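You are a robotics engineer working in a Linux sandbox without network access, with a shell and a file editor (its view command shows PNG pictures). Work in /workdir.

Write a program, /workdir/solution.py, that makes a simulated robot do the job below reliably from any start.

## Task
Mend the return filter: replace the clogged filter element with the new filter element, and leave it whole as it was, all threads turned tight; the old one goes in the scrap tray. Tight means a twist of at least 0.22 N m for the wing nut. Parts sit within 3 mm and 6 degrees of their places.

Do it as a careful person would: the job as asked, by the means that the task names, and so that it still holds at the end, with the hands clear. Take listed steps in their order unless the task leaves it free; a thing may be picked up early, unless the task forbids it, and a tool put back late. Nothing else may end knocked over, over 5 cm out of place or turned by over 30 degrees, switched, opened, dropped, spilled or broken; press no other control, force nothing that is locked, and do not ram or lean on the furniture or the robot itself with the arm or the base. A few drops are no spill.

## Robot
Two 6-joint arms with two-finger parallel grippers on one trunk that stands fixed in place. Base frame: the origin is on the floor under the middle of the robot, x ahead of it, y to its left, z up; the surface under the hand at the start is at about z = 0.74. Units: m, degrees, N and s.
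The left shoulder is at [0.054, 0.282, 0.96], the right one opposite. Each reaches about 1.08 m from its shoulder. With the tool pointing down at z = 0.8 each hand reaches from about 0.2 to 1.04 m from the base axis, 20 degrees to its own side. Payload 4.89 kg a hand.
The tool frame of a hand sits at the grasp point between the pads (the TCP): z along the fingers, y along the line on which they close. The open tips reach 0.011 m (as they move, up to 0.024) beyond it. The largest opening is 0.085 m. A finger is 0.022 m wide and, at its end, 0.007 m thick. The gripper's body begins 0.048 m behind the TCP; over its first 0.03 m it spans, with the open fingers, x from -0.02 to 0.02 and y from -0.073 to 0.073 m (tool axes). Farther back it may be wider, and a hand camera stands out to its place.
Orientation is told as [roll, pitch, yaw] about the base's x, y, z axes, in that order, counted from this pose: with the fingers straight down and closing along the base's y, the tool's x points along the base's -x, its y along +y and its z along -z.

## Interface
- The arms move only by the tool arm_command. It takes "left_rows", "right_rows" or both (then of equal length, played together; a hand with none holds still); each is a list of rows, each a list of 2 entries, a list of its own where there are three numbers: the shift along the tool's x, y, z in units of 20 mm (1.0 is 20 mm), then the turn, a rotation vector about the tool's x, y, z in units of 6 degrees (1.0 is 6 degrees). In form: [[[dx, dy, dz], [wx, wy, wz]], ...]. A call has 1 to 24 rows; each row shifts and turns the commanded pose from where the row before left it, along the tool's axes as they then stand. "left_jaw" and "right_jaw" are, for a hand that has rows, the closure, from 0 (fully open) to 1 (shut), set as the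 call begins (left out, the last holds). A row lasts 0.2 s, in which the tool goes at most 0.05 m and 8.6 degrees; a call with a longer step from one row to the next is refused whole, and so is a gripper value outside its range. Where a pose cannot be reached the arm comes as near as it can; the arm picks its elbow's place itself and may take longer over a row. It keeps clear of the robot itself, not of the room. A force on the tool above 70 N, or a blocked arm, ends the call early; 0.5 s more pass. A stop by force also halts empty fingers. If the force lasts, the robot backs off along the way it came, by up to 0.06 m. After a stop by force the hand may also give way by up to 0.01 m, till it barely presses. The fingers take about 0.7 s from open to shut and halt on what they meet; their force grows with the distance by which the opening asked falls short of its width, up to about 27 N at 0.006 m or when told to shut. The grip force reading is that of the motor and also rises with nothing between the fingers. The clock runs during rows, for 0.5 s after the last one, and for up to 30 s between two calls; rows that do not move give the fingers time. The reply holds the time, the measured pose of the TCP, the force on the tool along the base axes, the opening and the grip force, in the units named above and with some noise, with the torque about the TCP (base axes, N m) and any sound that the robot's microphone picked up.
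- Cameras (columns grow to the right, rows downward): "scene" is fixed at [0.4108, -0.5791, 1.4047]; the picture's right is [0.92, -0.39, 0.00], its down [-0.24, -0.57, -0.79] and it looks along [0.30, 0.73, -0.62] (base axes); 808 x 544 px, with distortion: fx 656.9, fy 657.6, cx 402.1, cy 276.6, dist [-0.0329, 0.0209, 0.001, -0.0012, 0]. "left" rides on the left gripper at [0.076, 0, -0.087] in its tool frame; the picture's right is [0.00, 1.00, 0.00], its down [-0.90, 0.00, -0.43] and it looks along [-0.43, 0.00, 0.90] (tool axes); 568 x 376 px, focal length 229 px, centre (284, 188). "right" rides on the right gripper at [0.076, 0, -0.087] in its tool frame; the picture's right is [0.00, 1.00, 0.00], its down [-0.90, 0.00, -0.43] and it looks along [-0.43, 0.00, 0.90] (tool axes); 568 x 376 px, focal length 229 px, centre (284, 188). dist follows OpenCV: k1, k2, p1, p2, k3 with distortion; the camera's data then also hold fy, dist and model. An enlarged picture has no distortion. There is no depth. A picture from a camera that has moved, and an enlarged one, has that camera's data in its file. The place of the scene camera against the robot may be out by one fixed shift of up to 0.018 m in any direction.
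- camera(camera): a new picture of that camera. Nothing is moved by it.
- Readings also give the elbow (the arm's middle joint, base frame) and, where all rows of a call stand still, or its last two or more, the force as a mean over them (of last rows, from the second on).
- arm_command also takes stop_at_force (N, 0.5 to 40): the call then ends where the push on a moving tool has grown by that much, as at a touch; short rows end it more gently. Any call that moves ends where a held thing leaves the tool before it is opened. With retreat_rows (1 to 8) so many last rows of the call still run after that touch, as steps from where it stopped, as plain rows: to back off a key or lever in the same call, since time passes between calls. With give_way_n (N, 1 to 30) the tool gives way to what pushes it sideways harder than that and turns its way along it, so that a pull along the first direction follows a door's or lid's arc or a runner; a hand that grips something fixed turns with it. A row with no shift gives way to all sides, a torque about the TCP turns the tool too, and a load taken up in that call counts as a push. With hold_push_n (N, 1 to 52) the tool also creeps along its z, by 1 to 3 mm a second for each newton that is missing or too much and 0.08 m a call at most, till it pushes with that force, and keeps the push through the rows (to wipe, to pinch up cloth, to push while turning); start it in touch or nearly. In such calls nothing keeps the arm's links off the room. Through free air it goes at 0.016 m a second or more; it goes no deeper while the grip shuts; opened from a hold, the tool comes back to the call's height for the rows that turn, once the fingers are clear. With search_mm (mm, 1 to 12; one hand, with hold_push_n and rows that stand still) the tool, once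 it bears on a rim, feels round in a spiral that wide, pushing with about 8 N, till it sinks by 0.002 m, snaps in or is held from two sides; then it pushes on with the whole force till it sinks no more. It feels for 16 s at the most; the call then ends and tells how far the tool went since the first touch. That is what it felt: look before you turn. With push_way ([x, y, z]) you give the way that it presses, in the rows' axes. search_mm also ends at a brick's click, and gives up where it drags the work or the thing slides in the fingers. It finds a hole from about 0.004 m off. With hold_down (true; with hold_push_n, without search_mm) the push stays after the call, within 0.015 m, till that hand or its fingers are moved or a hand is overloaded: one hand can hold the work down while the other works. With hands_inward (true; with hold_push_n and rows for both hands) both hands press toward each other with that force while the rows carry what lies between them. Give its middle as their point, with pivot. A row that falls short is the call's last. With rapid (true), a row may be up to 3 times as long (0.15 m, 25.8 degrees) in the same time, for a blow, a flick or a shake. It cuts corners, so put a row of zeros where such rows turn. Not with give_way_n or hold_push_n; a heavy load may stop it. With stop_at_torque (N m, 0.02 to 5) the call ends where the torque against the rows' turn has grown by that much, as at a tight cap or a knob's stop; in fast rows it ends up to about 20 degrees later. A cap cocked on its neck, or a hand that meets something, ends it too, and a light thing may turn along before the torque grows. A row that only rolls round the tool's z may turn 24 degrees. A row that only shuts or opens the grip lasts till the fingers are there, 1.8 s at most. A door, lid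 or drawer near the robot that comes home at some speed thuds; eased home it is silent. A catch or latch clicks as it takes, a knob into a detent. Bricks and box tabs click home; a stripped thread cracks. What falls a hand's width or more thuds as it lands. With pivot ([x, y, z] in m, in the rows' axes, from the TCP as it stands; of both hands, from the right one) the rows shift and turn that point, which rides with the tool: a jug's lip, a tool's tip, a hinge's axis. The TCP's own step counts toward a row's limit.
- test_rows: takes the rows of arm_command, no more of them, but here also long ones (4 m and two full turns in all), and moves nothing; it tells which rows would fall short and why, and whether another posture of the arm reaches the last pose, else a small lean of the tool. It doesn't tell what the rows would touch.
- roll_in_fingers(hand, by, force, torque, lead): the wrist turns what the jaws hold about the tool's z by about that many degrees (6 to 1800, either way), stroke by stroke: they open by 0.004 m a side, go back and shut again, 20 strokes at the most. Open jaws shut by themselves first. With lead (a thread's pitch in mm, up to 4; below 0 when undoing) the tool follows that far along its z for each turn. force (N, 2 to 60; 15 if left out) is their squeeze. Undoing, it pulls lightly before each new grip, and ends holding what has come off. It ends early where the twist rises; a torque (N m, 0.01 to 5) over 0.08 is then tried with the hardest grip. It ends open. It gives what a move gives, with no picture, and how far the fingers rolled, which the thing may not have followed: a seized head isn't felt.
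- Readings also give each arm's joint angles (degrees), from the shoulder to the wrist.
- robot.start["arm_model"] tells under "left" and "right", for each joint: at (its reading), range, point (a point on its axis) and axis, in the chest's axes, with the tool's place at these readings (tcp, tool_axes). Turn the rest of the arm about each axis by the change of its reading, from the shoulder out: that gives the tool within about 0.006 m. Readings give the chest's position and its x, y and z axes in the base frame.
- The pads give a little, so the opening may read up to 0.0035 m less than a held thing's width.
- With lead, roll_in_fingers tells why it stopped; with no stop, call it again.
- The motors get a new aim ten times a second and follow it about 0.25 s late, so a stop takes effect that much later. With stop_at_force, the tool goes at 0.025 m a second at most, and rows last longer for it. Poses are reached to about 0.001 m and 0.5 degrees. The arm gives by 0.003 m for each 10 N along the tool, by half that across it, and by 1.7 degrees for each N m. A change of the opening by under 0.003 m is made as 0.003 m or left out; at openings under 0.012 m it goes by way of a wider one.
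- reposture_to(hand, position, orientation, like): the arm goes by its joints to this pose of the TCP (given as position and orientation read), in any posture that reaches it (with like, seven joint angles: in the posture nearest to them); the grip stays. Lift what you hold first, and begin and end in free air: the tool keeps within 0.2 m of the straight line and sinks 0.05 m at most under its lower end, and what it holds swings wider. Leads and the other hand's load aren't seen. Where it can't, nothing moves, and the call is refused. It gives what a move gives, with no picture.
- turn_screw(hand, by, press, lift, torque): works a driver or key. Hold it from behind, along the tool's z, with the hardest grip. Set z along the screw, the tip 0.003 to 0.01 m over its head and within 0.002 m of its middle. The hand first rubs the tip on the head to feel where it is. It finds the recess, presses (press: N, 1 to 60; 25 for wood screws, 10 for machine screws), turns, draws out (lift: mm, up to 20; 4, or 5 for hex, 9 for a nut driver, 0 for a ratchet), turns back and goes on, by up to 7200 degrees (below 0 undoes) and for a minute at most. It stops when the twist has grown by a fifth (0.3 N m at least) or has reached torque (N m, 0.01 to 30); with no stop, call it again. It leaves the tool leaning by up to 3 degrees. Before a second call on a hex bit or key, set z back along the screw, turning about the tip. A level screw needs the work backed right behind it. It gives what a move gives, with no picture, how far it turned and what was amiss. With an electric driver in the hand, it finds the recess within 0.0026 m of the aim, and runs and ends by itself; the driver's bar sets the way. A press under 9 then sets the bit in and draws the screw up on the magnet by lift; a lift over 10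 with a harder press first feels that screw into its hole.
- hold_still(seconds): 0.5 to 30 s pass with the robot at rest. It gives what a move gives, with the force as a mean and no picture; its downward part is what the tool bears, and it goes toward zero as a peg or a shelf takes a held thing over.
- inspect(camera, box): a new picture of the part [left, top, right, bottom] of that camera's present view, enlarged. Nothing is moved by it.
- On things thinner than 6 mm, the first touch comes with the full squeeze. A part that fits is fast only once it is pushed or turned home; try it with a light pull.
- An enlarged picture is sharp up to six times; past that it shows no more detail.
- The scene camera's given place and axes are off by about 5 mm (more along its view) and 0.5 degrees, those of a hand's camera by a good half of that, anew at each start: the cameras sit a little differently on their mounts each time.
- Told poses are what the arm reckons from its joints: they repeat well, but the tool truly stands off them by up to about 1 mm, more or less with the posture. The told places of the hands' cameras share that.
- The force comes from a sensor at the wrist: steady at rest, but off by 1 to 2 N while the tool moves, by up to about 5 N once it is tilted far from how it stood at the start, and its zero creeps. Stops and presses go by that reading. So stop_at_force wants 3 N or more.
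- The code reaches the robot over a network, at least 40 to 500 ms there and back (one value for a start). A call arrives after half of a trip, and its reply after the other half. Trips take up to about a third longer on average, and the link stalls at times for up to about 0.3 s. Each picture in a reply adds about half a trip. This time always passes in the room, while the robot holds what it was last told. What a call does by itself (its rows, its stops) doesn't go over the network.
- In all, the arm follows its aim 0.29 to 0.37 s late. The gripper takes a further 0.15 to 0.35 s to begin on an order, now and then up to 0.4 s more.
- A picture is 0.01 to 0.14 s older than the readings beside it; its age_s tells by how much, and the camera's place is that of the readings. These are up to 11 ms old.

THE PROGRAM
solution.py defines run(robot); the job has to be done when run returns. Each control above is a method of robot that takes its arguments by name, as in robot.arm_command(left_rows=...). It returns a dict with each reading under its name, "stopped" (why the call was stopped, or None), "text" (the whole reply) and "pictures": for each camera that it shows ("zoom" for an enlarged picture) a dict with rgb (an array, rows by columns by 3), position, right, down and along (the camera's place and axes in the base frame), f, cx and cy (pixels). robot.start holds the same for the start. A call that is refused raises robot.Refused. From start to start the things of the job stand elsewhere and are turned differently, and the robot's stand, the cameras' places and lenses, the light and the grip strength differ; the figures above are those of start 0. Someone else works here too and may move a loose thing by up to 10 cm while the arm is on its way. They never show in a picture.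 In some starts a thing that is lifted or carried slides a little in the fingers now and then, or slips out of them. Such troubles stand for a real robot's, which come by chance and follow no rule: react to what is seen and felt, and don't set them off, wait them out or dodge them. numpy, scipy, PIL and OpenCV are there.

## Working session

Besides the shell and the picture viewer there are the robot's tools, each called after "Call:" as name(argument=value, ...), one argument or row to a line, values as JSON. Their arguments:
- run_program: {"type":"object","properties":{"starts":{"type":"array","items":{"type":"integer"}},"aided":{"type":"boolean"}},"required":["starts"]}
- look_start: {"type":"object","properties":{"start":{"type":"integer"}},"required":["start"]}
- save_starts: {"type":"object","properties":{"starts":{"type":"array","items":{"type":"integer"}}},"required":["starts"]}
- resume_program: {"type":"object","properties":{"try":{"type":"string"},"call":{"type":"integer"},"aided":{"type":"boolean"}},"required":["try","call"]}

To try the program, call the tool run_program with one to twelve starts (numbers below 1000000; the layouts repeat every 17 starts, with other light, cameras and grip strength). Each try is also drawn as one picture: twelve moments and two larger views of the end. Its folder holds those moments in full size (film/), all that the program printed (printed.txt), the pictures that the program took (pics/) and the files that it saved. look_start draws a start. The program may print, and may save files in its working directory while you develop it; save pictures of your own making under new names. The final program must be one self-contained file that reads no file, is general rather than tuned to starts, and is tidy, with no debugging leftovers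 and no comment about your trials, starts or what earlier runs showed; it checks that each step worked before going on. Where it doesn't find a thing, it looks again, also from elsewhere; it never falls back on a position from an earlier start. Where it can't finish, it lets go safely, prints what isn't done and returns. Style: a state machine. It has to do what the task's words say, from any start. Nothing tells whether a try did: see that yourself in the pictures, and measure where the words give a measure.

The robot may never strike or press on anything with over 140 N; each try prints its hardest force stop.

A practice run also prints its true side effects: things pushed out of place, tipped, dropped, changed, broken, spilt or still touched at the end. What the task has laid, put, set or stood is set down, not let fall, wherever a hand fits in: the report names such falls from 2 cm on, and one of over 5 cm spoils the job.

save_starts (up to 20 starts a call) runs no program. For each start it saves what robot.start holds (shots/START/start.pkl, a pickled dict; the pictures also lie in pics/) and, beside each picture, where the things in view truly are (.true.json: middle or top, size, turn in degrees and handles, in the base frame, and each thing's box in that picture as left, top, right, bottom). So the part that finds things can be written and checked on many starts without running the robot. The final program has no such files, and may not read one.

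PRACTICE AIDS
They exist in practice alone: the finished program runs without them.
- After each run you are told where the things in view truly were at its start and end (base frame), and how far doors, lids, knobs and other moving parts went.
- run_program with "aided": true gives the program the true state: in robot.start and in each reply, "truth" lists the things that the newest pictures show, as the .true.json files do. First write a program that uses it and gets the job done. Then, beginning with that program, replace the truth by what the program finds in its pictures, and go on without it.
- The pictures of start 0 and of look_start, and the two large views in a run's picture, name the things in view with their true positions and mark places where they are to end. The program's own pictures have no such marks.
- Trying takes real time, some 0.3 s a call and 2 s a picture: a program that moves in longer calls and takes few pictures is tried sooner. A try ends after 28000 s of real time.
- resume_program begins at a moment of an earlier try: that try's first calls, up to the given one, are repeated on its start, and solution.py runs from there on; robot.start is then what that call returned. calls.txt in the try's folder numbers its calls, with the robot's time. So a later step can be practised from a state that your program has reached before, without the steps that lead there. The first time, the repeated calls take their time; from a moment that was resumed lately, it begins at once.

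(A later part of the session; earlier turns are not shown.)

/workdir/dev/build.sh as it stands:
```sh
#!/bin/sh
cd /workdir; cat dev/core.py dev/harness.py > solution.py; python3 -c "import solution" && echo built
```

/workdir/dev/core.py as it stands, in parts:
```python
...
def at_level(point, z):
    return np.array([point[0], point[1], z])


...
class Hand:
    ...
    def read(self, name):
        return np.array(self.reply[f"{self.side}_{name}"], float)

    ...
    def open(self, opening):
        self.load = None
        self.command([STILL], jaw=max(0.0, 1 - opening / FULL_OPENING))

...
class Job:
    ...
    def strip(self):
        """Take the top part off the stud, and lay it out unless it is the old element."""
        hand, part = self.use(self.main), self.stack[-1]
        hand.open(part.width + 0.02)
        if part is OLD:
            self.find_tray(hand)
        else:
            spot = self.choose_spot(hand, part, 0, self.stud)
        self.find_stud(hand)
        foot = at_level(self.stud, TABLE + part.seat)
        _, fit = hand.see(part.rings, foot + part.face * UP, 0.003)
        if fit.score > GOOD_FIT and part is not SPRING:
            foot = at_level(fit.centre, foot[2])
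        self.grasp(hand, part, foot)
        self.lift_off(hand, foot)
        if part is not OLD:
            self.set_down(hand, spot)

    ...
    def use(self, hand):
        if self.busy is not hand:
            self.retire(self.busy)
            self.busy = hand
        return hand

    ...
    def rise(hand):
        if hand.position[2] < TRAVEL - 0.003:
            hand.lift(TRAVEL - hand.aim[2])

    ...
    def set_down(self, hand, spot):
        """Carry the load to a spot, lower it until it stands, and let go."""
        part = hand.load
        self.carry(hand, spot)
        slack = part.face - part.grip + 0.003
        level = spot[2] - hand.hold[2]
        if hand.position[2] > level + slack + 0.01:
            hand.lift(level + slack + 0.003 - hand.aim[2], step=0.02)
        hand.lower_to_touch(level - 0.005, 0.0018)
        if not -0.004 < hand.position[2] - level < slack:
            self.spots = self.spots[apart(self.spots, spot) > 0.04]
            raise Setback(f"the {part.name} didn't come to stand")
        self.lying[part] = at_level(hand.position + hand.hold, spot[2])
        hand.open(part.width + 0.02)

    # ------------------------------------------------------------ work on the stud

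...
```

```bash
cd /workdir; python3 - <<'E'
s=open('dev/core.py').read()
s=s.replace("""        self.lying[part] = at_level(hand.position + hand.hold, spot[2])
        hand.open(part.width + 0.02)
""","""        self.lying[part] = at_level(hand.position + hand.hold, spot[2])
        hand.open(part.width + 0.02)
        self.rise(hand)
""")
s=s.replace("""        hand, part = self.use(self.main), self.stack[-1]
        hand.open(part.width + 0.02)
""","""        hand, part = self.use(self.main), self.stack[-1]
        self.rise(hand)
        hand.open(part.width + 0.02)
""")
open('dev/core.py','w').write(s)
E
sh dev/build.sh; sed -n 195,242p runs/013_start10/log.txt | cut -c1-200; grep -n -B12 -A12 -m1 'SETBACK pick' runs/013_start3/log.txt | cut -c1-200; sed -n '/>> start_nut/,$p' runs/013_start2/log.txt | cut -c1-190 | (head -30; echo ...; tail -42)
```

```text
built
142 t=221 r n1 d=[23.5 -0.2 -0.1] w=[0. 0. 0.] p=[0.711, -0.0595, 0.9207] o=[0.0, 0.1, -0.1] F=[0.0, 0.1, 0.2] Tz=-0.01 op=0.0228 g=30.1  
143 t=222 r n1 d=[27.3 -0.1 18. ] w=[0. 0. 0.] p=[0.6837, -0.0595, 0.9029] o=[0.0, 0.0, -0.1] F=[-0.2, 0.3, 0.5] Tz=-0.01 op=0.0228 g=30.1  
144 t=224 r n4 d=[ 74.4  -0.4 115.1] w=[0. 0. 0.] p=[0.6091, -0.0595, 0.7875] o=[0.0, 0.0, -0.1] F=[-0.2, 0.6, 0.5] Tz=0.0 op=0.0228 g=29.6  
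145 t=225 r n1 d=[ 0.   0.  10.5] w=[0. 0. 0.] p=[0.6094, -0.0599, 0.7769] o=[0.0, 0.1, -0.1] F=[-0.3, 0.2, 0.6] Tz=0.0 op=0.0228 g=29.8  
146 t=228 r n10 d=[ 0.   0.  16.5] w=[0. 0. 0.] _force=4.00 p=[0.6093, -0.0598, 0.7654] o=[0.0, 0.1, -0.1] F=[-0.2, 0.8, 1.1] Tz=0.0 op=0.0228 g=30.2 STOP stopped in row 10 (right hand): the force on 
147 t=229 r n1 d=[0 0 0] w=[0 0 0] ht_jaw=0.50 p=[0.6092, -0.0598, 0.7653] o=[0.0, 0.1, -0.1] F=[-0.4, 0.5, 0.7] Tz=0.0 op=0.0426 g=0.0  
>> strip
148 t=231 r n1 d=[0 0 0] w=[0 0 0] ht_jaw=0.07 p=[0.6093, -0.0598, 0.7654] o=[0.0, 0.1, -0.1] F=[-0.2, 0.5, 0.6] Tz=0.0 op=0.0794 g=0.0  
>> choose_spot right filter housing
149 t=232 r n5 d=[   0.     0.  -162.6] w=[0. 0. 0.] p=[0.6087, -0.0598, 0.928] o=[0.1, 0.0, -0.1] F=[-0.6, 0.6, 0.0] Tz=-0.02 op=0.0794 g=0.1  
150 t=234 r n5 d=[-81.1 129.8   0. ] w=[0. 0. 0.] p=[0.6903, 0.0702, 0.9278] o=[-0.1, 0.2, -0.1] F=[-0.8, 0.3, 0.4] Tz=-0.01 op=0.0794 g=0.0  
151 camera z26 
152 t=236 r n4 d=[ -44.7 -129.3   -0.1] w=[0. 0. 0.] p=[0.7352, -0.0591, 0.9276] o=[0.2, 0.1, -0.1] F=[-0.5, 0.7, 0.5] Tz=-0.02 op=0.0794 g=0.1  
153 inspect z27 [238, 177, 332, 240]
      FIT STUD z27 score=0.74 c=[ 0.735  -0.0591  0.881 ] dg=[0.14 0.17 0.  ] T [0.735, -0.06, 0.814] [0.748, 0.881] tilt 0
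154 inspect z28 [222, 151, 348, 235]
      FIT HOUSING z28 score=0.94 c=[ 0.7347 -0.0592  0.863 ] dg=[-0.35 -0.15  0.  ] T [0.735, -0.06, 0.82] [0.778, 0.863] tilt 0
>> grasp right filter housing
155 t=238 r n2 d=[ 0.4 -0.  41.5] w=[0. 0. 0.] p=[0.7346, -0.0594, 0.8869] o=[0.0, 0.1, -0.1] F=[-0.2, 0.8, 1.1] Tz=0.0 op=0.0794 g=0.0  
156 t=241 r n10 d=[-0.   0.1 36.2] w=[0. 0. 0.] _force=6.00 p=[0.735, -0.0594, 0.8502] o=[0.0, 0.1, -0.1] F=[-0.9, 0.1, 0.8] Tz=-0.01 op=0.0794 g=0.0  
157 t=243 r n1 d=[0 0 0] w=[0 0 0] ht_jaw=1.00 p=[0.735, -0.0595, 0.8506] o=[0.0, 0.1, -0.1] F=[-0.4, 0.2, 0.7] Tz=0.0 op=0.0589 g=29.4  
158 inspect z29 [196, 213, 378, 333]
      FIT HOUSING z29 score=0.51 c=[ 0.7352 -0.0598  0.863 ] dg=[ 0.5  -0.63  0.  ] T [0.735, -0.06, 0.82] [0.778, 0.863] tilt 0
159 t=245 r n4 d=[  0.   0. -12.] w=[0. 0. 0.] p=[0.735, -0.0594, 0.8628] o=[0.0, 0.1, -0.1] F=[-0.6, 0.7, -1.5] Tz=-0.02 op=0.0589 g=29.8  
>> set_down right
>> carry right
160 t=247 r n5 d=[   0.     0.  -105.3] w=[0. 0. 0.] p=[0.7346, -0.0595, 0.968] o=[0.0, 0.1, -0.1] F=[-0.4, 0.4, -1.6] Tz=-0.03 op=0.0589 g=29.4  
161 t=248 r n2 d=[14.  40.8  0.1] w=[0. 0. 0.] p=[0.7208, -0.0178, 0.9684] o=[0.0, 0.1, -0.1] F=[-0.4, 0.2, -1.3] Tz=-0.01 op=0.0589 g=29.5  
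162 t=250 r n5 d=[ 30.9  88.5 133.3] w=[0. 0. 0.] p=[0.6896, 0.0699, 0.8346] o=[0.0, 0.1, -0.1] F=[-0.5, 0.0, -0.7] Tz=-0.01 op=0.0589 g=29.6  
163 t=254 r n15 d=[ 0.   0.  26.9] w=[0. 0. 0.] _force=4.00 p=[0.6899, 0.07, 0.8125] o=[0.1, 0.1, -0.1] F=[-0.8, -0.1, 1.5] Tz=-0.02 op=0.0589 g=29.7 STOP stopped in row 15 (right hand): the force on 
164 t=256 r n1 d=[0 0 0] w=[0 0 0] ht_jaw=0.07 p=[0.6899, 0.07, 0.8125] o=[0.1, 0.1, -0.1] F=[-0.5, -0.1, 1.1] Tz=0.0 op=0.079 g=0.0  
>> strip
165 t=257 r n1 d=[0 0 0] w=[0 0 0] ht_jaw=0.55 p=[0.6899, 0.07, 0.8127] o=[0.1, 0.1, -0.1] F=[-0.3, 0.3, 0.9] Tz=-0.01 op=0.0589 g=29.8  
>> choose_spot right element spring
166 t=259 r n4 d=[   0.     0.  -115.5] w=[0. 0. 0.] p=[0.6895, 0.0697, 0.9281] o=[0.0, 0.2, -0.1] F=[-0.4, 0.3, -1.3] Tz=-0.01 op=0.0589 g=29.8  
167 t=261 r n7 d=[  69.7 -199.8    0.1] w=[0. 0. 0.] p=[0.6195, -0.1297, 0.9276] o=[0.1, 0.1, -0.1] F=[-0.3, 0.4, -1.0] Tz=-0.01 op=0.0589 g=30.6  
168 camera z29 
169 t=264 r n7 d=[-220.4  -20.2   -0.3] w=[0. 0. 0.] p=[0.8398, -0.1495, 0.9283] o=[0.0, 0.1, -0.1] F=[-0.7, 0.5, -0.9] Tz=-0.01 op=0.0589 g=30.0  
170 camera z29 
171 t=266 r n8 d=[229.9 159.6   0.2] w=[0. 0. 0.] p=[0.6106, 0.0107, 0.9285] o=[0.1, 0.1, -0.1] F=[0.1, 0.0, -1.3] Tz=-0.01 op=0.0589 g=29.4  
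172 camera z29 
173 t=269 r n5 d=[-124.5  -69.7    0.5] w=[0. 0. 0.] p=[0.7343, -0.0587, 0.9279] o=[0.1, 0.2, -0.1] F=[-2.5, 0.9, -0.3] Tz=-0.02 op=0.0589 g=30.2  
174 inspect z30 [238, 179, 332, 241]
      FIT STUD z30 score=0.09 c=[ 0.7351 -0.0597  0.881 ] dg=[ 0.11 -0.65  0.  ] T [0.735, -0.06, 0.814] [0.748, 0.881] tilt 0
175 inspect z31 [238, 178, 333, 241]
      FIT STUD z31 score=0.10 c=[ 0.7352 -0.0596  0.881 ] dg=[ 0.17 -0.55  0.  ] T [0.735, -0.06, 0.814] [0.748, 0.881] tilt 0
!! SETBACK strip the stud is not to be seen
>> recover
377-269 inspect z46 [213, 107, 353, 201]
378-      FIT ELEM z46 score=0.86 c=[ 0.6713 -0.1302  0.7855] dg=[-0.37  1.39  1.49] T [0.67, -0.131, 0.762] [0.74, 0.784] tilt 0
379-      solve_mount (array([ 0.74, -1.28,  0.37]), array([0.04, 0.02, 0.01]), array([ 0.6704, -0.1309,  0.784 ]), np.float64(0.03))
380-270 t=403 r n1 d=[-0.4  1.2  0. ] w=[0. 0. 0.] p=[0.6707, -0.1305, 0.928] o=[0.1, -0.1, 79.9] F=[0.8, 0.7, 0.9] Tz=-0.01 op=0.0651 g=0.2  
381-271 t=405 r n8 d=[0. 0. 0.] w=[  0.   0. 160.] p=[0.6708, -0.1306, 0.9281] o=[0.0, -0.1, -80.3] F=[1.2, -0.3, 0.6] Tz=0.0 op=0.0651 g=0.1  
382-272 inspect z47 [212, 109, 352, 202]
383-      FIT ELEM z47 score=0.94 c=[ 0.6699 -0.1314  0.7837] dg=[-0.52 -0.52 -0.28] T [0.67, -0.131, 0.762] [0.74, 0.784] tilt 0
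384-      solve_mount (array([ 1.44, -1.38,  0.21]), array([ 0.07, -0.1 , -0.06]), array([ 0.6701, -0.1309,  0.784 ]), np.float64(0.22))
385-273 t=408 r n4 d=[ 0.1 -0.4  0. ] w=[  0.   0. -80.] p=[0.6706, -0.1307, 0.9279] o=[0.0, -0.1, 0.1] F=[0.8, -0.1, 0.5] Tz=0.0 op=0.0651 g=0.1  
386-274 t=409 r n3 d=[ 0.1 -0.1 99. ] w=[0. 0. 0.] p=[0.6702, -0.1307, 0.8293] o=[0.0, -0.1, 0.0] F=[0.7, 0.4, 0.1] Tz=0.01 op=0.0651 g=0.2  
387-275 inspect z48 [220, 164, 342, 245]
388-      FIT ELEM z48 score=0.00 c=[ 0.6686 -0.1255  0.784 ] dg=[-1.57  5.41  0.  ] T [0.634, -0.206, 0.762] [0.74, 0.784] tilt 0
389:!! SETBACK pick the clogged filter element is no longer where it was
390->> recover
391-276 t=412 r n0 d=0 w=0 econds=2.00 p=[0.6702, -0.1307, 0.8295] o=[0.0, -0.1, 0.0] F=[0.7, 0.4, 0.3] Tz=0.0 op=0.0651 g=0.1  
392-277 t=413 r n1 d=[0 0 0] w=[0 0 0] ht_jaw=0.06 p=[0.6702, -0.1307, 0.8295] o=[0.0, -0.1, 0.0] F=[0.5, 0.3, 0.3] Tz=0.0 op=0.0804 g=0.0  
393-278 t=415 r n3 d=[  0.    0.  -98.9] w=[0. 0. 0.] p=[0.67, -0.1307, 0.9284] o=[0.0, -0.2, 0.0] F=[0.5, 0.3, 0.7] Tz=-0.01 op=0.0804 g=0.0  
394->> scrap
395->> pick right clogged filter element
396-279 t=417 r n1 d=[0 0 0] w=[0 0 0] ht_jaw=0.24 p=[0.6698, -0.1307, 0.9285] o=[0.0, -0.1, 0.0] F=[0.7, 0.2, 0.2] Tz=-0.01 op=0.0651 g=0.1  
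397->> locate right clogged filter element
398-280 t=418 r n3 d=[-71.2  -1.2   0.2] w=[0. 0. 0.] p=[0.7412, -0.1317, 0.9284] o=[0.0, 0.0, 0.0] F=[0.4, -0.2, 0.0] Tz=-0.01 op=0.0651 g=0.1  
399-281 inspect z49 [213, 38, 352, 130]
400-      FIT ELEM z49 score=0.02 c=[ 0.6786 -0.1143  0.784 ] dg=[ 7.3  17.69  0.  ] T [0.634, -0.206, 0.762] [0.74, 0.784] tilt 0
401-282 inspect z50 [10, 0, 555, 361]
>> start_nut left
478 t=642 l n1 d=[0.  0.  6.1] w=[0. 0. 0.] p=[0.8348, 0.0404, 0.9162] o=[0.0, -0.1, 90.0] F=[0.2, 0.0, -0.3] Tz=0.06 op=0.0167 g=28.9  
479 t=643 l n2 d=[0. 0. 0.] w=[  0.   0. -30.] p=[0.8349, 0.0404, 0.9162] o=[0.0, -0.1, 119.9] F=[0.6, -1.1, -1.1] Tz=0.04 op=0.0167 g=28.5  
>> thread left
480 t=644 l n1 d=[ 0.4 -0.1  2.8] w=[0. 0. 0.] p=[0.8357, 0.0402, 0.9133] o=[0.0, -0.1, 120.0] F=[0.5, -0.3, -0.9] Tz=0.05 op=0.0167 g=28.7  
481 t=645 l n1 d=[-0.2  0.5 -0.1] w=[0. 0. 0.] p=[0.8353, 0.0391, 0.9136] o=[0.0, -0.1, 120.0] F=[0.8, -0.6, -0.7] Tz=0.05 op=0.0167 g=28.7  
482 t=646 l n1 d=[-1.  -0.4  0.2] w=[0. 0. 0.] p=[0.8348, 0.0405, 0.9134] o=[0.0, -0.1, 120.0] F=[0.8, 0.0, -0.5] Tz=0.05 op=0.0167 g=28.6  
483 t=647 l n1 d=[ 0.5 -0.1  0. ] w=[0. 0. 0.] p=[0.8348, 0.0405, 0.9135] o=[0.0, -0.1, 120.0] F=[0.5, 0.2, -0.2] Tz=0.05 op=0.0167 g=28.6  
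484 t=648 l n1 d=[ 0.5 -0.1  0.1] w=[0. 0. 0.] p=[0.8358, 0.0401, 0.9136] o=[0.0, -0.1, 120.0] F=[0.3, -0.3, -0.2] Tz=0.06 op=0.0167 g=29.1  
485 t=650 l n9 d=[ 0.   0.  12.1] w=[0. 0. 0.] _force=4.00 p=[0.8353, 0.04, 0.9049] o=[0.0, -0.1, 120.0] F=[-1.1, -0.1, -1.0] Tz=0.05 op=0.0167 g=28.1 STOP stopped in row 9 (left hand): the 
486 t=651 l n1 d=[0.  0.  0.8] w=[0. 0. 0.] p=[0.8353, 0.0401, 0.9049] o=[0.0, -0.1, 120.0] F=[-1.1, 0.1, -1.4] Tz=0.07 op=0.0167 g=28.7  
487 t=654 l n11 d=[0.  0.  0.8] w=[  0.   0. 240.] p=[0.8356, 0.0406, 0.904] o=[-0.1, 0.1, -120.2] F=[0.4, 2.5, 2.4] Tz=0.08 op=0.0167 g=29.3  
488 t=655 l n1 d=[ 0.   0.  -0.8] w=[0. 0. 0.] p=[0.8356, 0.0405, 0.904] o=[-0.2, 0.2, -120.3] F=[0.9, 2.4, 0.5] Tz=0.05 op=0.0167 g=28.7  
489 t=657 l n4 d=[0 0 0] w=[0 0 0] p=[0.8356, 0.0404, 0.904] o=[-0.2, 0.2, -120.3] F=[0.7, 2.5, 0.6] Tz=0.06 op=0.0167 g=29.1  
490 t=658 l n1 d=[ 0.   0.  -1.1] w=[0. 0. 0.] p=[0.8356, 0.0405, 0.904] o=[-0.2, 0.1, -120.2] F=[0.2, 0.8, -2.3] Tz=0.01 op=0.0167 g=29.1  
491 t=660 l n4 d=[0 0 0] w=[0 0 0] p=[0.8356, 0.0405, 0.904] o=[-0.1, 0.1, -120.1] F=[-0.1, 0.4, -3.5] Tz=0.03 op=0.0167 g=28.4  
492 t=660 l n1 d=[0.  0.  1.1] w=[0. 0. 0.] p=[0.8356, 0.0403, 0.904] o=[-0.1, 0.2, -120.1] F=[0.1, 2.4, -1.5] Tz=0.03 op=0.0167 g=28.6  
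      nut_on_thread True
493 t=662 l n1 d=[0 0 0] w=[0 0 0] ft_jaw=0.35 p=[0.8356, 0.0403, 0.9041] o=[-0.1, 0.2, -120.1] F=[0.0, 0.1, -0.4] Tz=0.06 op=0.0555 g=0.0  
>> tighten
494 t=663 l n1 d=[0 0 0] w=[0 0 0] ft_jaw=0.35 p=[0.8356, 0.0403, 0.904] o=[-0.1, 0.2, -120.1] F=[-0.2, 0.0, -0.1] Tz=0.05 op=0.0555 g=0.0  
495 inspect z91 [241, 199, 335, 261]
      FIT NUT z91 score=0.85 c=[0.8354 0.0404 0.8889] dg=[ 0.67 -0.15  7.94] T [0.835, 0.04, 0.886] [0.877, 0.896] tilt 0
496 t=666 l n4 d=[0 0 0] w=[0 0 0] p=[0.8356, 0.0403, 0.904] o=[-0.1, 0.2, -120.1] F=[-0.1, 0.3, 0.0] Tz=0.05 op=0.0555 g=0.0  
497 t=666 l n1 d=[0 0 0] w=[0 0 0] ft_jaw=0.35 p=[0.8356, 0.0403, 0.904] o=[-0.1, 0.2, -120.1] F=[0.0, 0.0, 0.2] Tz=0.06 op=0.0555 g=0.0  
498 inspect z92 [224, 193, 353, 279]
      wing_angle (61.0, [-120.0], [0.877], np.float64(0.8779))
499 t=669 l n9 d=[ 0.5 -0.3 -1.6] w=[   0.    0. -181.] p=[0.8346, 0.0406, 0.9063] o=[0.1, 0.2, 61.2] F=[-0.4, -0.2, -0.2] Tz=0.03 op=0.0555 g=0.1  
500 t=672 l n1 d=[0 0 0] w=[0 0 0] ft_jaw=1.00 p=[0.8351, 0.0404, 0.9061] o=[0.0, 0.1, 61.1] F=[2.2, -1.1, 1.3] Tz=0.04 op=0.0167 g=28.3  
501 t=674 l n7 d=[0.  0.  0.5] w=[  0.   0. 151.] torque=0.12 p=[0.8348, 0.0403, 0.9056] o=[-0.1, -0.1, -89.9] F=[2.3, -1.1, 0.1] Tz=0.07 op=0.0167 g=29.3  
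...
537 t=735 l n1 d=[0 0 0] w=[0 0 0] ft_jaw=0.35 p=[0.8349, 0.0406, 0.9004] o=[0.0, -0.1, -90.1] F=[1.0, 0.4, -0.6] Tz=0.04 op=0.0555 g=0.1  
538 inspect z100 [225, 191, 354, 277]
      wing_angle (90.0, [-90.0], [0.872], np.float64(0.873))
539 t=738 l n8 d=[ 0.1  0.1 -0.1] w=[   0.    0. -180.] p=[0.8347, 0.0401, 0.9005] o=[0.2, -0.1, 90.2] F=[0.4, -0.3, -0.3] Tz=0.04 op=0.0555 g=0.0  
540 t=740 l n1 d=[0 0 0] w=[0 0 0] ft_jaw=1.00 p=[0.8349, 0.0401, 0.9006] o=[0.1, -0.1, 90.2] F=[1.1, -0.8, 0.0] Tz=0.05 op=0.0167 g=28.3  
541 t=742 l n8 d=[0.  0.  0.6] w=[  0.   0. 180.] torque=0.12 p=[0.8349, 0.0406, 0.8999] o=[0.0, -0.2, -89.8] F=[1.0, -0.1, 2.6] Tz=0.08 op=0.0167 g=29.3  
542 t=743 l n1 d=[0 0 0] w=[0 0 0] ft_jaw=0.35 p=[0.8348, 0.0406, 0.8997] o=[0.0, -0.2, -89.8] F=[0.7, 0.0, 0.1] Tz=0.05 op=0.0555 g=0.2  
543 inspect z101 [225, 191, 354, 277]
      wing_angle (91.0, [90.0], [0.871], np.float64(0.8724))
544 t=746 l n9 d=[0. 0. 0.] w=[   0.    0. -181.] p=[0.8346, 0.0401, 0.8999] o=[-0.2, -0.2, 90.8] F=[0.5, -0.1, 0.2] Tz=0.05 op=0.0555 g=0.1  
545 t=748 l n1 d=[0 0 0] w=[0 0 0] ft_jaw=1.00 p=[0.8349, 0.0402, 0.8997] o=[-0.1, -0.2, 90.9] F=[2.5, -0.1, 0.0] Tz=0.03 op=0.0167 g=28.4  
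546 t=751 l n9 d=[0.  0.  0.6] w=[  0.   0. 181.] torque=0.12 p=[0.835, 0.0402, 0.8992] o=[-0.1, -0.1, -89.9] F=[0.3, -0.3, 0.4] Tz=0.07 op=0.0167 g=28.7  
547 t=752 l n1 d=[0 0 0] w=[0 0 0] ft_jaw=0.35 p=[0.835, 0.0402, 0.8991] o=[-0.1, -0.1, -90.0] F=[0.0, -0.6, 0.1] Tz=0.04 op=0.0555 g=0.0  
548 inspect z102 [224, 191, 354, 276]
      wing_angle (89.0, [-91.0], [0.87], np.float64(0.8718))
549 t=755 l n8 d=[0.1 0.1 0. ] w=[   0.    0. -179.] p=[0.835, 0.0403, 0.8991] o=[0.1, -0.2, 89.0] F=[0.7, -0.7, 0.0] Tz=0.04 op=0.0555 g=0.0  
550 t=757 l n1 d=[0 0 0] w=[0 0 0] ft_jaw=1.00 p=[0.835, 0.0402, 0.8993] o=[0.1, -0.2, 89.0] F=[0.7, -0.9, 0.5] Tz=0.05 op=0.0167 g=28.5  
551 t=761 l n18 d=[0.  0.  0.6] w=[  0.   0. 179.] torque=0.12 p=[0.8351, 0.0401, 0.8988] o=[0.0, -0.2, -66.3] F=[-0.1, 0.1, 0.2] Tz=-0.05 op=0.0167 g=28.9 STOP stopped in row 17 (left hand)
552 t=762 l n4 d=[0 0 0] w=[0 0 0] p=[0.8351, 0.0401, 0.8988] o=[0.0, -0.2, -65.9] F=[0.0, 0.0, 0.8] Tz=0.02 op=0.0167 g=28.6  
553 t=763 l n1 d=[0. 0. 0.] w=[ 0.  0. 12.] p=[0.835, 0.0401, 0.8987] o=[0.0, -0.2, -77.7] F=[0.5, -0.4, -0.3] Tz=0.21 op=0.0167 g=28.6  
554 t=765 l n4 d=[0 0 0] w=[0 0 0] p=[0.8351, 0.0401, 0.8987] o=[-0.1, -0.2, -77.9] F=[0.6, -0.4, -0.5] Tz=0.11 op=0.0167 g=29.4  
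555 t=766 l n1 d=[0. 0. 0.] w=[ 0.   0.  10.4] p=[0.8351, 0.0401, 0.8987] o=[-0.1, -0.2, -87.8] F=[0.7, -0.8, -0.1] Tz=0.19 op=0.0167 g=28.9  
556 t=767 l n4 d=[0 0 0] w=[0 0 0] p=[0.8351, 0.0401, 0.8987] o=[-0.1, -0.2, -87.9] F=[0.8, -0.7, -0.2] Tz=0.11 op=0.0167 g=29.0  
557 t=768 l n1 d=[0. 0. 0.] w=[ 0.   0.  10.4] p=[0.8351, 0.0401, 0.8987] o=[-0.1, -0.2, -98.3] F=[0.4, -0.7, 0.1] Tz=0.19 op=0.0167 g=29.2  
558 t=770 l n4 d=[0 0 0] w=[0 0 0] p=[0.8351, 0.0401, 0.8987] o=[-0.1, -0.2, -98.4] F=[0.3, -1.1, -0.1] Tz=0.12 op=0.0167 g=29.0  
559 t=771 l n1 d=[0. 0. 0.] w=[ 0.  0. 10.] p=[0.8351, 0.0401, 0.8987] o=[-0.1, -0.3, -108.0] F=[1.3, -0.5, 0.0] Tz=0.31 op=0.0167 g=28.9  
560 t=773 l n4 d=[0 0 0] w=[0 0 0] p=[0.8351, 0.0401, 0.8987] o=[-0.1, -0.2, -108.3] F=[0.9, -0.3, 0.1] Tz=0.16 op=0.0167 g=28.9  
561 t=774 l n1 d=[0. 0. 0.] w=[0.  0.  8.4] p=[0.8351, 0.0401, 0.8987] o=[0.1, -0.2, -116.3] F=[0.5, 0.1, -0.4] Tz=0.43 op=0.0167 g=28.9  
562 t=775 l n4 d=[0 0 0] w=[0 0 0] p=[0.8351, 0.0401, 0.8987] o=[0.1, -0.2, -116.7] F=[0.4, 0.0, 0.0] Tz=0.2 op=0.0167 g=28.4  
563 t=776 l n1 d=[0. 0. 0.] w=[0.  0.  6.8] p=[0.8351, 0.0402, 0.8987] o=[0.1, -0.2, -122.8] F=[0.7, -0.9, 0.1] Tz=0.55 op=0.0167 g=29.6  
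564 t=778 l n4 d=[0 0 0] w=[0 0 0] p=[0.8351, 0.0402, 0.8987] o=[0.1, -0.2, -123.3] F=[0.8, -1.6, -0.2] Tz=0.34 op=0.0167 g=28.5  
565 t=779 l n1 d=[0. 0. 0.] w=[0.  0.  2.5] p=[0.8351, 0.0402, 0.8987] o=[0.1, -0.2, -125.4] F=[0.7, 0.3, -0.2] Tz=0.54 op=0.0167 g=28.3  
566 t=780 l n4 d=[0 0 0] w=[0 0 0] p=[0.8351, 0.0402, 0.8987] o=[0.1, -0.2, -125.8] F=[1.1, 0.2, -0.9] Tz=0.36 op=0.0167 g=28.5  
567 t=781 l n1 d=[0. 0. 0.] w=[0.  0.  2.5] p=[0.8351, 0.0402, 0.8987] o=[0.1, -0.2, -127.8] F=[-0.3, 1.4, 0.1] Tz=0.68 op=0.0171 g=28.8  
568 t=783 l n4 d=[0 0 0] w=[0 0 0] p=[0.8351, 0.0402, 0.8987] o=[0.1, -0.2, -128.3] F=[0.1, 1.2, 0.5] Tz=0.41 op=0.0171 g=28.7  
569 t=784 l n1 d=[0 0 0] w=[0 0 0] ft_jaw=0.35 p=[0.8351, 0.0402, 0.8987] o=[0.1, -0.2, -128.8] F=[0.1, -0.4, 0.8] Tz=0.05 op=0.0551 g=0.1  
>> check
570 t=786 l n1 d=[  0.    0.  -29.3] w=[0.1 0.2 0.5] p=[0.8349, 0.0405, 0.9276] o=[0.1, -0.2, -129.3] F=[0.9, 0.1, 0.2] Tz=0.03 op=0.0551 g=0.1  
571 t=786 l n1 d=[-0.  -0.4 -0.1] w=[0. 0. 0.] p=[0.835, 0.0405, 0.9276] o=[0.1, -0.2, -129.3] F=[0.9, 0.2, 0.1] Tz=0.02 op=0.0551 g=0.0  
572 inspect z103 [193, 135, 382, 260]
      FIT FILTER z103 score=0.65 c=[0.8345 0.0402 0.881 ] dg=[-0.22 -0.28  0.  ] T [0.835, 0.04, 0.814] [0.748, 0.881] tilt 0
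573 t=791 l n17 d=[ 381.5 -137.9 -122.1] w=[   0.     0.  -129.3] p=[0.4993, 0.4204, 1.0496] o=[-0.3, -0.1, 0.0] F=[0.5, -0.1, -0.1] Tz=0.05 op=0.0551 g=0.1  
```

Call:
run_program(
  starts=[0,1,3,4,5,6,9,10,11,15,16,7],
  aided=true,
)

```text
start 0: the program ran to its end; ended at 795 s after 577 calls; force stops 0; side effects: none; picture: runs/014_start0/film.png
truly, at the start (base frame, m): new filter element middle [0.828, 0.149, 0.762], turned 99.0 degrees; filter housing middle [0.685, 0.04, 0.82], turned -90.0 degrees; sealing collar middle [0.685, 0.04, 0.866], turned -90.0 degrees; wing nut middle [0.685, 0.04, 0.879], turned -90.0 degrees; filter scrap top [0.725, -0.185, 0.744], turned -90.0 degrees; scrap tray middle [0.725, -0.185, 0.757], turned -90.0 degrees; filter head middle [0.685, 0.04, 0.814], turned -90.0 degrees
truly, at the end (base frame, m): new filter element middle [0.685, 0.04, 0.807], turned 98.0 degrees; filter housing middle [0.685, 0.039, 0.82], turned -90.0 degrees; sealing collar middle [0.685, 0.04, 0.866], turned -90.0 degrees; wing nut middle [0.685, 0.04, 0.879], turned 23.0 degrees; clogged filter element middle [0.725, -0.186, 0.766], turned -90.0 degrees; filter scrap top [0.725, -0.185, 0.744], turned -90.0 degrees; scrap tray middle [0.725, -0.185, 0.757], turned -90.0 degrees
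BUILD: the magnet ring is no longer where it was
The filter is mended, and the clogged element is in the scrap tray.

start 1: the program ran to its end; ended at 902 s after 537 calls; force stops 0; side effects: none; picture: runs/014_start1/film.png
truly, at the start (base frame, m): new filter element middle [0.707, 0.223, 0.762], turned -97.0 degrees; filter housing middle [0.835, 0.09, 0.82], turned -90.0 degrees; sealing collar middle [0.835, 0.09, 0.866], turned -90.0 degrees; wing nut middle [0.835, 0.09, 0.879], turned -90.0 degrees; filter scrap top [0.875, -0.135, 0.744], turned -90.0 degrees
truly, at the end (base frame, m): new filter element middle [0.835, 0.09, 0.807], turned -98.0 degrees; magnet ring middle [0.835, 0.089, 0.841], turned -91.0 degrees; element spring middle [0.835, 0.09, 0.851], turned -91.0 degrees; filter housing middle [0.836, 0.09, 0.82], turned -91.0 degrees; sealing collar middle [0.835, 0.09, 0.866], turned -91.0 degrees; wing nut middle [0.835, 0.09, 0.879], turned 79.0 degrees; clogged filter element middle [0.87, -0.131, 0.766], turned -90.0 degrees; filter scrap top [0.875, -0.135, 0.744], turned -90.0 degrees
The filter is mended, and the clogged element is in the scrap tray.

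start 3: the program ran to its end; ended at 838 s after 586 calls; force stops 0; side effects: none; picture: runs/014_start3/film.png
truly, at the start (base frame, m): new filter element middle [0.802, 0.306, 0.762], turned -41.0 degrees; filter housing middle [0.835, 0.09, 0.82], turned -90.0 degrees; sealing collar middle [0.835, 0.09, 0.866], turned -90.0 degrees; wing nut middle [0.835, 0.09, 0.879], turned -90.0 degrees; filter scrap top [0.875, -0.135, 0.744], turned -90.0 degrees
truly, at the end (base frame, m): bypass disc middle [0.836, 0.09, 0.833], turned -90.0 degrees; element spring middle [0.836, 0.09, 0.851], turned -90.0 degrees; filter housing middle [0.836, 0.09, 0.82], turned -90.0 degrees; sealing collar middle [0.835, 0.09, 0.866], turned -90.0 degrees; wing nut middle [0.835, 0.09, 0.879], turned -62.0 degrees; clogged filter element middle [0.87, -0.135, 0.766], turned -90.0 degrees; filter scrap top [0.875, -0.135, 0.744], turned -90.0 degrees
The filter is mended, and the clogged element is in the scrap tray.

start 4: the program ran to its end; ended at 736 s after 541 calls; force stops 0; side effects: none; picture: runs/014_start4/film.png
truly, at the start (base frame, m): new filter element middle [0.927, 0.269, 0.762], turned -126.0 degrees; filter housing middle [0.835, 0.09, 0.82], turned -90.0 degrees; sealing collar middle [0.835, 0.09, 0.866], turned -90.0 degrees; wing nut middle [0.835, 0.09, 0.879], turned -90.0 degrees; filter scrap top [0.875, -0.135, 0.744], turned -90.0 degrees
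truly, at the end (base frame, m): new filter element middle [0.836, 0.089, 0.807], turned -126.0 degrees; magnet ring middle [0.836, 0.09, 0.841], turned -90.0 degrees; element spring middle [0.836, 0.09, 0.851], turned -80.0 degrees; filter housing middle [0.836, 0.09, 0.82], turned -90.0 degrees; sealing collar middle [0.835, 0.09, 0.866], turned -90.0 degrees; wing nut middle [0.835, 0.09, 0.879], turned 160.0 degrees; clogged filter element middle [0.87, -0.135, 0.766], turned -90.0 degrees; filter scrap top [0.875, -0.135, 0.744], turned -90.0 degrees
STRIP: the element spring slipped out
The filter is mended, and the clogged element is in the scrap tray.

start 5: the program ran to its end; ended at 658 s after 514 calls; force stops 0; side effects: none; picture: runs/014_start5/film.png
truly, at the start (base frame, m): new filter element middle [0.646, 0.044, 0.762], turned 147.0 degrees; filter housing middle [0.735, -0.01, 0.82], turned -90.0 degrees; sealing collar middle [0.735, -0.01, 0.866], turned -90.0 degrees; wing nut middle [0.735, -0.01, 0.879], turned -90.0 degrees; filter scrap top [0.775, -0.235, 0.744], turned -90.0 degrees; scrap tray middle [0.775, -0.235, 0.757], turned -90.0 degrees; filter head middle [0.735, -0.01, 0.814], turned -90.0 degrees
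truly, at the end (base frame, m): new filter element middle [0.735, -0.01, 0.807], turned 147.0 degrees; filter housing middle [0.735, -0.01, 0.82], turned -91.0 degrees; sealing collar middle [0.735, -0.01, 0.866], turned -91.0 degrees; wing nut middle [0.735, -0.01, 0.879], turned 81.0 degrees; clogged filter element middle [0.775, -0.236, 0.766], turned -90.0 degrees; filter scrap top [0.775, -0.235, 0.744], turned -90.0 degrees; scrap tray middle [0.775, -0.235, 0.757], turned -90.0 degrees
BUILD: the new filter element is no longer where it was
The filter is mended, and the clogged element is in the scrap tray.

start 6: the program ran to its end; ended at 802 s after 503 calls; force stops 0; side effects: none; picture: runs/014_start6/film.png
truly, at the start (base frame, m): new filter element middle [0.67, 0.345, 0.762], turned 1.0 degrees; filter housing middle [0.685, 0.09, 0.82], turned -90.0 degrees; sealing collar middle [0.685, 0.09, 0.866], turned -90.0 degrees; wing nut middle [0.685, 0.09, 0.879], turned -90.0 degrees; filter scrap top [0.725, -0.135, 0.744], turned -90.0 degrees; scrap tray middle [0.725, -0.135, 0.757], turned -90.0 degrees; filter head middle [0.685, 0.09, 0.814], turned -90.0 degrees
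truly, at the end (base frame, m): element spring middle [0.686, 0.09, 0.851], turned -91.0 degrees; filter housing middle [0.685, 0.09, 0.82], turned -90.0 degrees; sealing collar middle [0.685, 0.09, 0.866], turned -91.0 degrees; wing nut middle [0.685, 0.09, 0.879], turned 84.0 degrees; clogged filter element middle [0.724, -0.136, 0.766], turned -90.0 degrees; filter scrap top [0.725, -0.135, 0.744], turned -90.0 degrees
The filter is mended, and the clogged element is in the scrap tray.

start 9: the program ran to its end; ended at 798 s after 534 calls; force stops 0; side effects: none; picture: runs/014_start9/film.png
truly, at the start (base frame, m): new filter element middle [0.787, 0.287, 0.762], turned -25.0 degrees; filter housing middle [0.785, -0.01, 0.82], turned -90.0 degrees; sealing collar middle [0.785, -0.01, 0.866], turned -90.0 degrees; wing nut middle [0.785, -0.01, 0.879], turned -90.0 degrees; filter scrap top [0.825, -0.235, 0.744], turned -90.0 degrees; scrap tray middle [0.825, -0.235, 0.757], turned -90.0 degrees
truly, at the end (base frame, m): new filter element middle [0.785, -0.01, 0.807], turned -26.0 degrees; filter housing middle [0.785, -0.01, 0.82], turned -90.0 degrees; sealing collar middle [0.785, -0.01, 0.866], turned -91.0 degrees; wing nut middle [0.785, -0.01, 0.879], turned -100.0 degrees; clogged filter element middle [0.825, -0.234, 0.766], turned -90.0 degrees; filter scrap top [0.825, -0.235, 0.744], turned -90.0 degrees
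The filter is mended, and the clogged element is in the scrap tray.

start 10: the program ran to its end; ended at 809 s after 546 calls; force stops 0; side effects: none; picture: runs/014_start10/film.png
truly, at the start (base frame, m): new filter element middle [0.803, 0.201, 0.762], turned -127.0 degrees; filter housing middle [0.735, -0.06, 0.82], turned -90.0 degrees; sealing collar middle [0.735, -0.06, 0.866], turned -90.0 degrees; wing nut middle [0.735, -0.06, 0.879], turned -90.0 degrees; filter scrap top [0.775, -0.285, 0.744], turned -90.0 degrees; scrap tray middle [0.775, -0.285, 0.757], turned -90.0 degrees; filter head middle [0.735, -0.06, 0.814], turned -90.0 degrees
truly, at the end (base frame, m): new filter element middle [0.735, -0.06, 0.807], turned -128.0 degrees; filter housing middle [0.735, -0.06, 0.82], turned -92.0 degrees; sealing collar middle [0.735, -0.06, 0.866], turned -90.0 degrees; wing nut middle [0.735, -0.06, 0.879], turned -95.0 degrees; clogged filter element middle [0.774, -0.285, 0.766], turned -90.0 degrees; filter scrap top [0.775, -0.285, 0.744], turned -90.0 degrees; scrap tray middle [0.775, -0.285, 0.757], turned -90.0 degrees
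BUILD: the filter housing has shifted in the fingers
The filter is mended, and the clogged element is in the scrap tray.

start 11: the program ran to its end; ended at 912 s after 550 calls; force stops 0; side effects: none; picture: runs/014_start11/film.png
truly, at the start (base frame, m): new filter element middle [0.916, 0.309, 0.762], turned -144.0 degrees; filter housing middle [0.835, 0.14, 0.82], turned -90.0 degrees; sealing collar middle [0.835, 0.14, 0.866], turned -90.0 degrees; wing nut middle [0.835, 0.14, 0.879], turned -90.0 degrees; filter scrap top [0.875, -0.085, 0.744], turned -90.0 degrees
truly, at the end (base frame, m): new filter element middle [0.835, 0.14, 0.807], turned -145.0 degrees; bypass disc middle [0.835, 0.14, 0.833], turned -90.0 degrees; magnet ring middle [0.835, 0.139, 0.841], turned -89.0 degrees; element spring middle [0.835, 0.14, 0.851], turned -85.0 degrees; filter housing middle [0.835, 0.14, 0.82], turned -90.0 degrees; sealing collar middle [0.835, 0.14, 0.866], turned -90.0 degrees; wing nut middle [0.835, 0.14, 0.879], turned 77.0 degrees; clogged filter element middle [0.87, -0.086, 0.766], turned -90.0 degrees; filter scrap top [0.875, -0.085, 0.744], turned -90.0 degrees
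STRIP: the element spring slipped out
The filter is mended, and the clogged element is in the scrap tray.

start 15: the program ran to its end; ended at 824 s after 543 calls; force stops 0; side effects: none; picture: runs/014_start15/film.png
truly, at the start (base frame, m): new filter element middle [0.869, 0.311, 0.762], turned 1.0 degrees; filter housing middle [0.885, 0.09, 0.82], turned -90.0 degrees; sealing collar middle [0.885, 0.09, 0.866], turned -90.0 degrees; wing nut middle [0.885, 0.09, 0.879], turned -90.0 degrees; filter scrap top [0.925, -0.135, 0.744], turned -90.0 degrees
truly, at the end (base frame, m): new filter element middle [0.885, 0.09, 0.807], turned 0.0 degrees; bypass disc middle [0.885, 0.09, 0.833], turned -90.0 degrees; magnet ring middle [0.885, 0.09, 0.841], turned -90.0 degrees; element spring middle [0.886, 0.09, 0.851], turned -96.0 degrees; filter housing middle [0.885, 0.09, 0.82], turned -90.0 degrees; sealing collar middle [0.885, 0.089, 0.866], turned -90.0 degrees; wing nut middle [0.885, 0.09, 0.879], turned 84.0 degrees; clogged filter element middle [0.917, -0.135, 0.766], turned -90.0 degrees; filter scrap top [0.925, -0.135, 0.744], turned -90.0 degrees
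The filter is mended, and the clogged element is in the scrap tray.

start 16: the program ran to its end; ended at 863 s after 548 calls; force stops 0; side effects: none; picture: runs/014_start16/film.png
truly, at the start (base frame, m): new filter element middle [0.732, 0.038, 0.762], turned -16.0 degrees; filter housing middle [0.835, -0.06, 0.82], turned -90.0 degrees; sealing collar middle [0.835, -0.06, 0.866], turned -90.0 degrees; wing nut middle [0.835, -0.06, 0.879], turned -90.0 degrees; filter scrap top [0.875, -0.285, 0.744], turned -90.0 degrees; filter head middle [0.835, -0.06, 0.814], turned -90.0 degrees
truly, at the end (base frame, m): new filter element middle [0.835, -0.06, 0.807], turned -17.0 degrees; filter housing middle [0.835, -0.06, 0.82], turned -91.0 degrees; sealing collar middle [0.835, -0.06, 0.866], turned -91.0 degrees; wing nut middle [0.835, -0.06, 0.879], turned 23.0 degrees; clogged filter element middle [0.874, -0.284, 0.766], turned -90.0 degrees; filter scrap top [0.875, -0.285, 0.744], turned -90.0 degrees
BUILD: the magnet ring is no longer where it was
The filter is mended, and the clogged element is in the scrap tray.

start 7: the program ran to its end; ended at 952 s after 553 calls; force stops 0; side effects: none; picture: runs/014_start7/film.png
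truly, at the start (base frame, m): new filter element middle [0.864, 0.283, 0.762], turned 127.0 degrees; filter housing middle [0.785, 0.14, 0.82], turned -90.0 degrees; sealing collar middle [0.785, 0.14, 0.866], turned -90.0 degrees; wing nut middle [0.785, 0.14, 0.879], turned -90.0 degrees; filter scrap top [0.825, -0.085, 0.744], turned -90.0 degrees
truly, at the end (base frame, m): new filter element middle [0.786, 0.14, 0.807], turned 125.0 degrees; filter housing middle [0.785, 0.14, 0.82], turned -91.0 degrees; sealing collar middle [0.785, 0.14, 0.866], turned -91.0 degrees; wing nut middle [0.785, 0.14, 0.879], turned 78.0 degrees; clogged filter element middle [0.824, -0.085, 0.766], turned -87.0 degrees; filter scrap top [0.825, -0.085, 0.744], turned -90.0 degrees
BUILD: the new filter element is no longer where it was
The filter is mended, and the clogged element is in the scrap tray.
```

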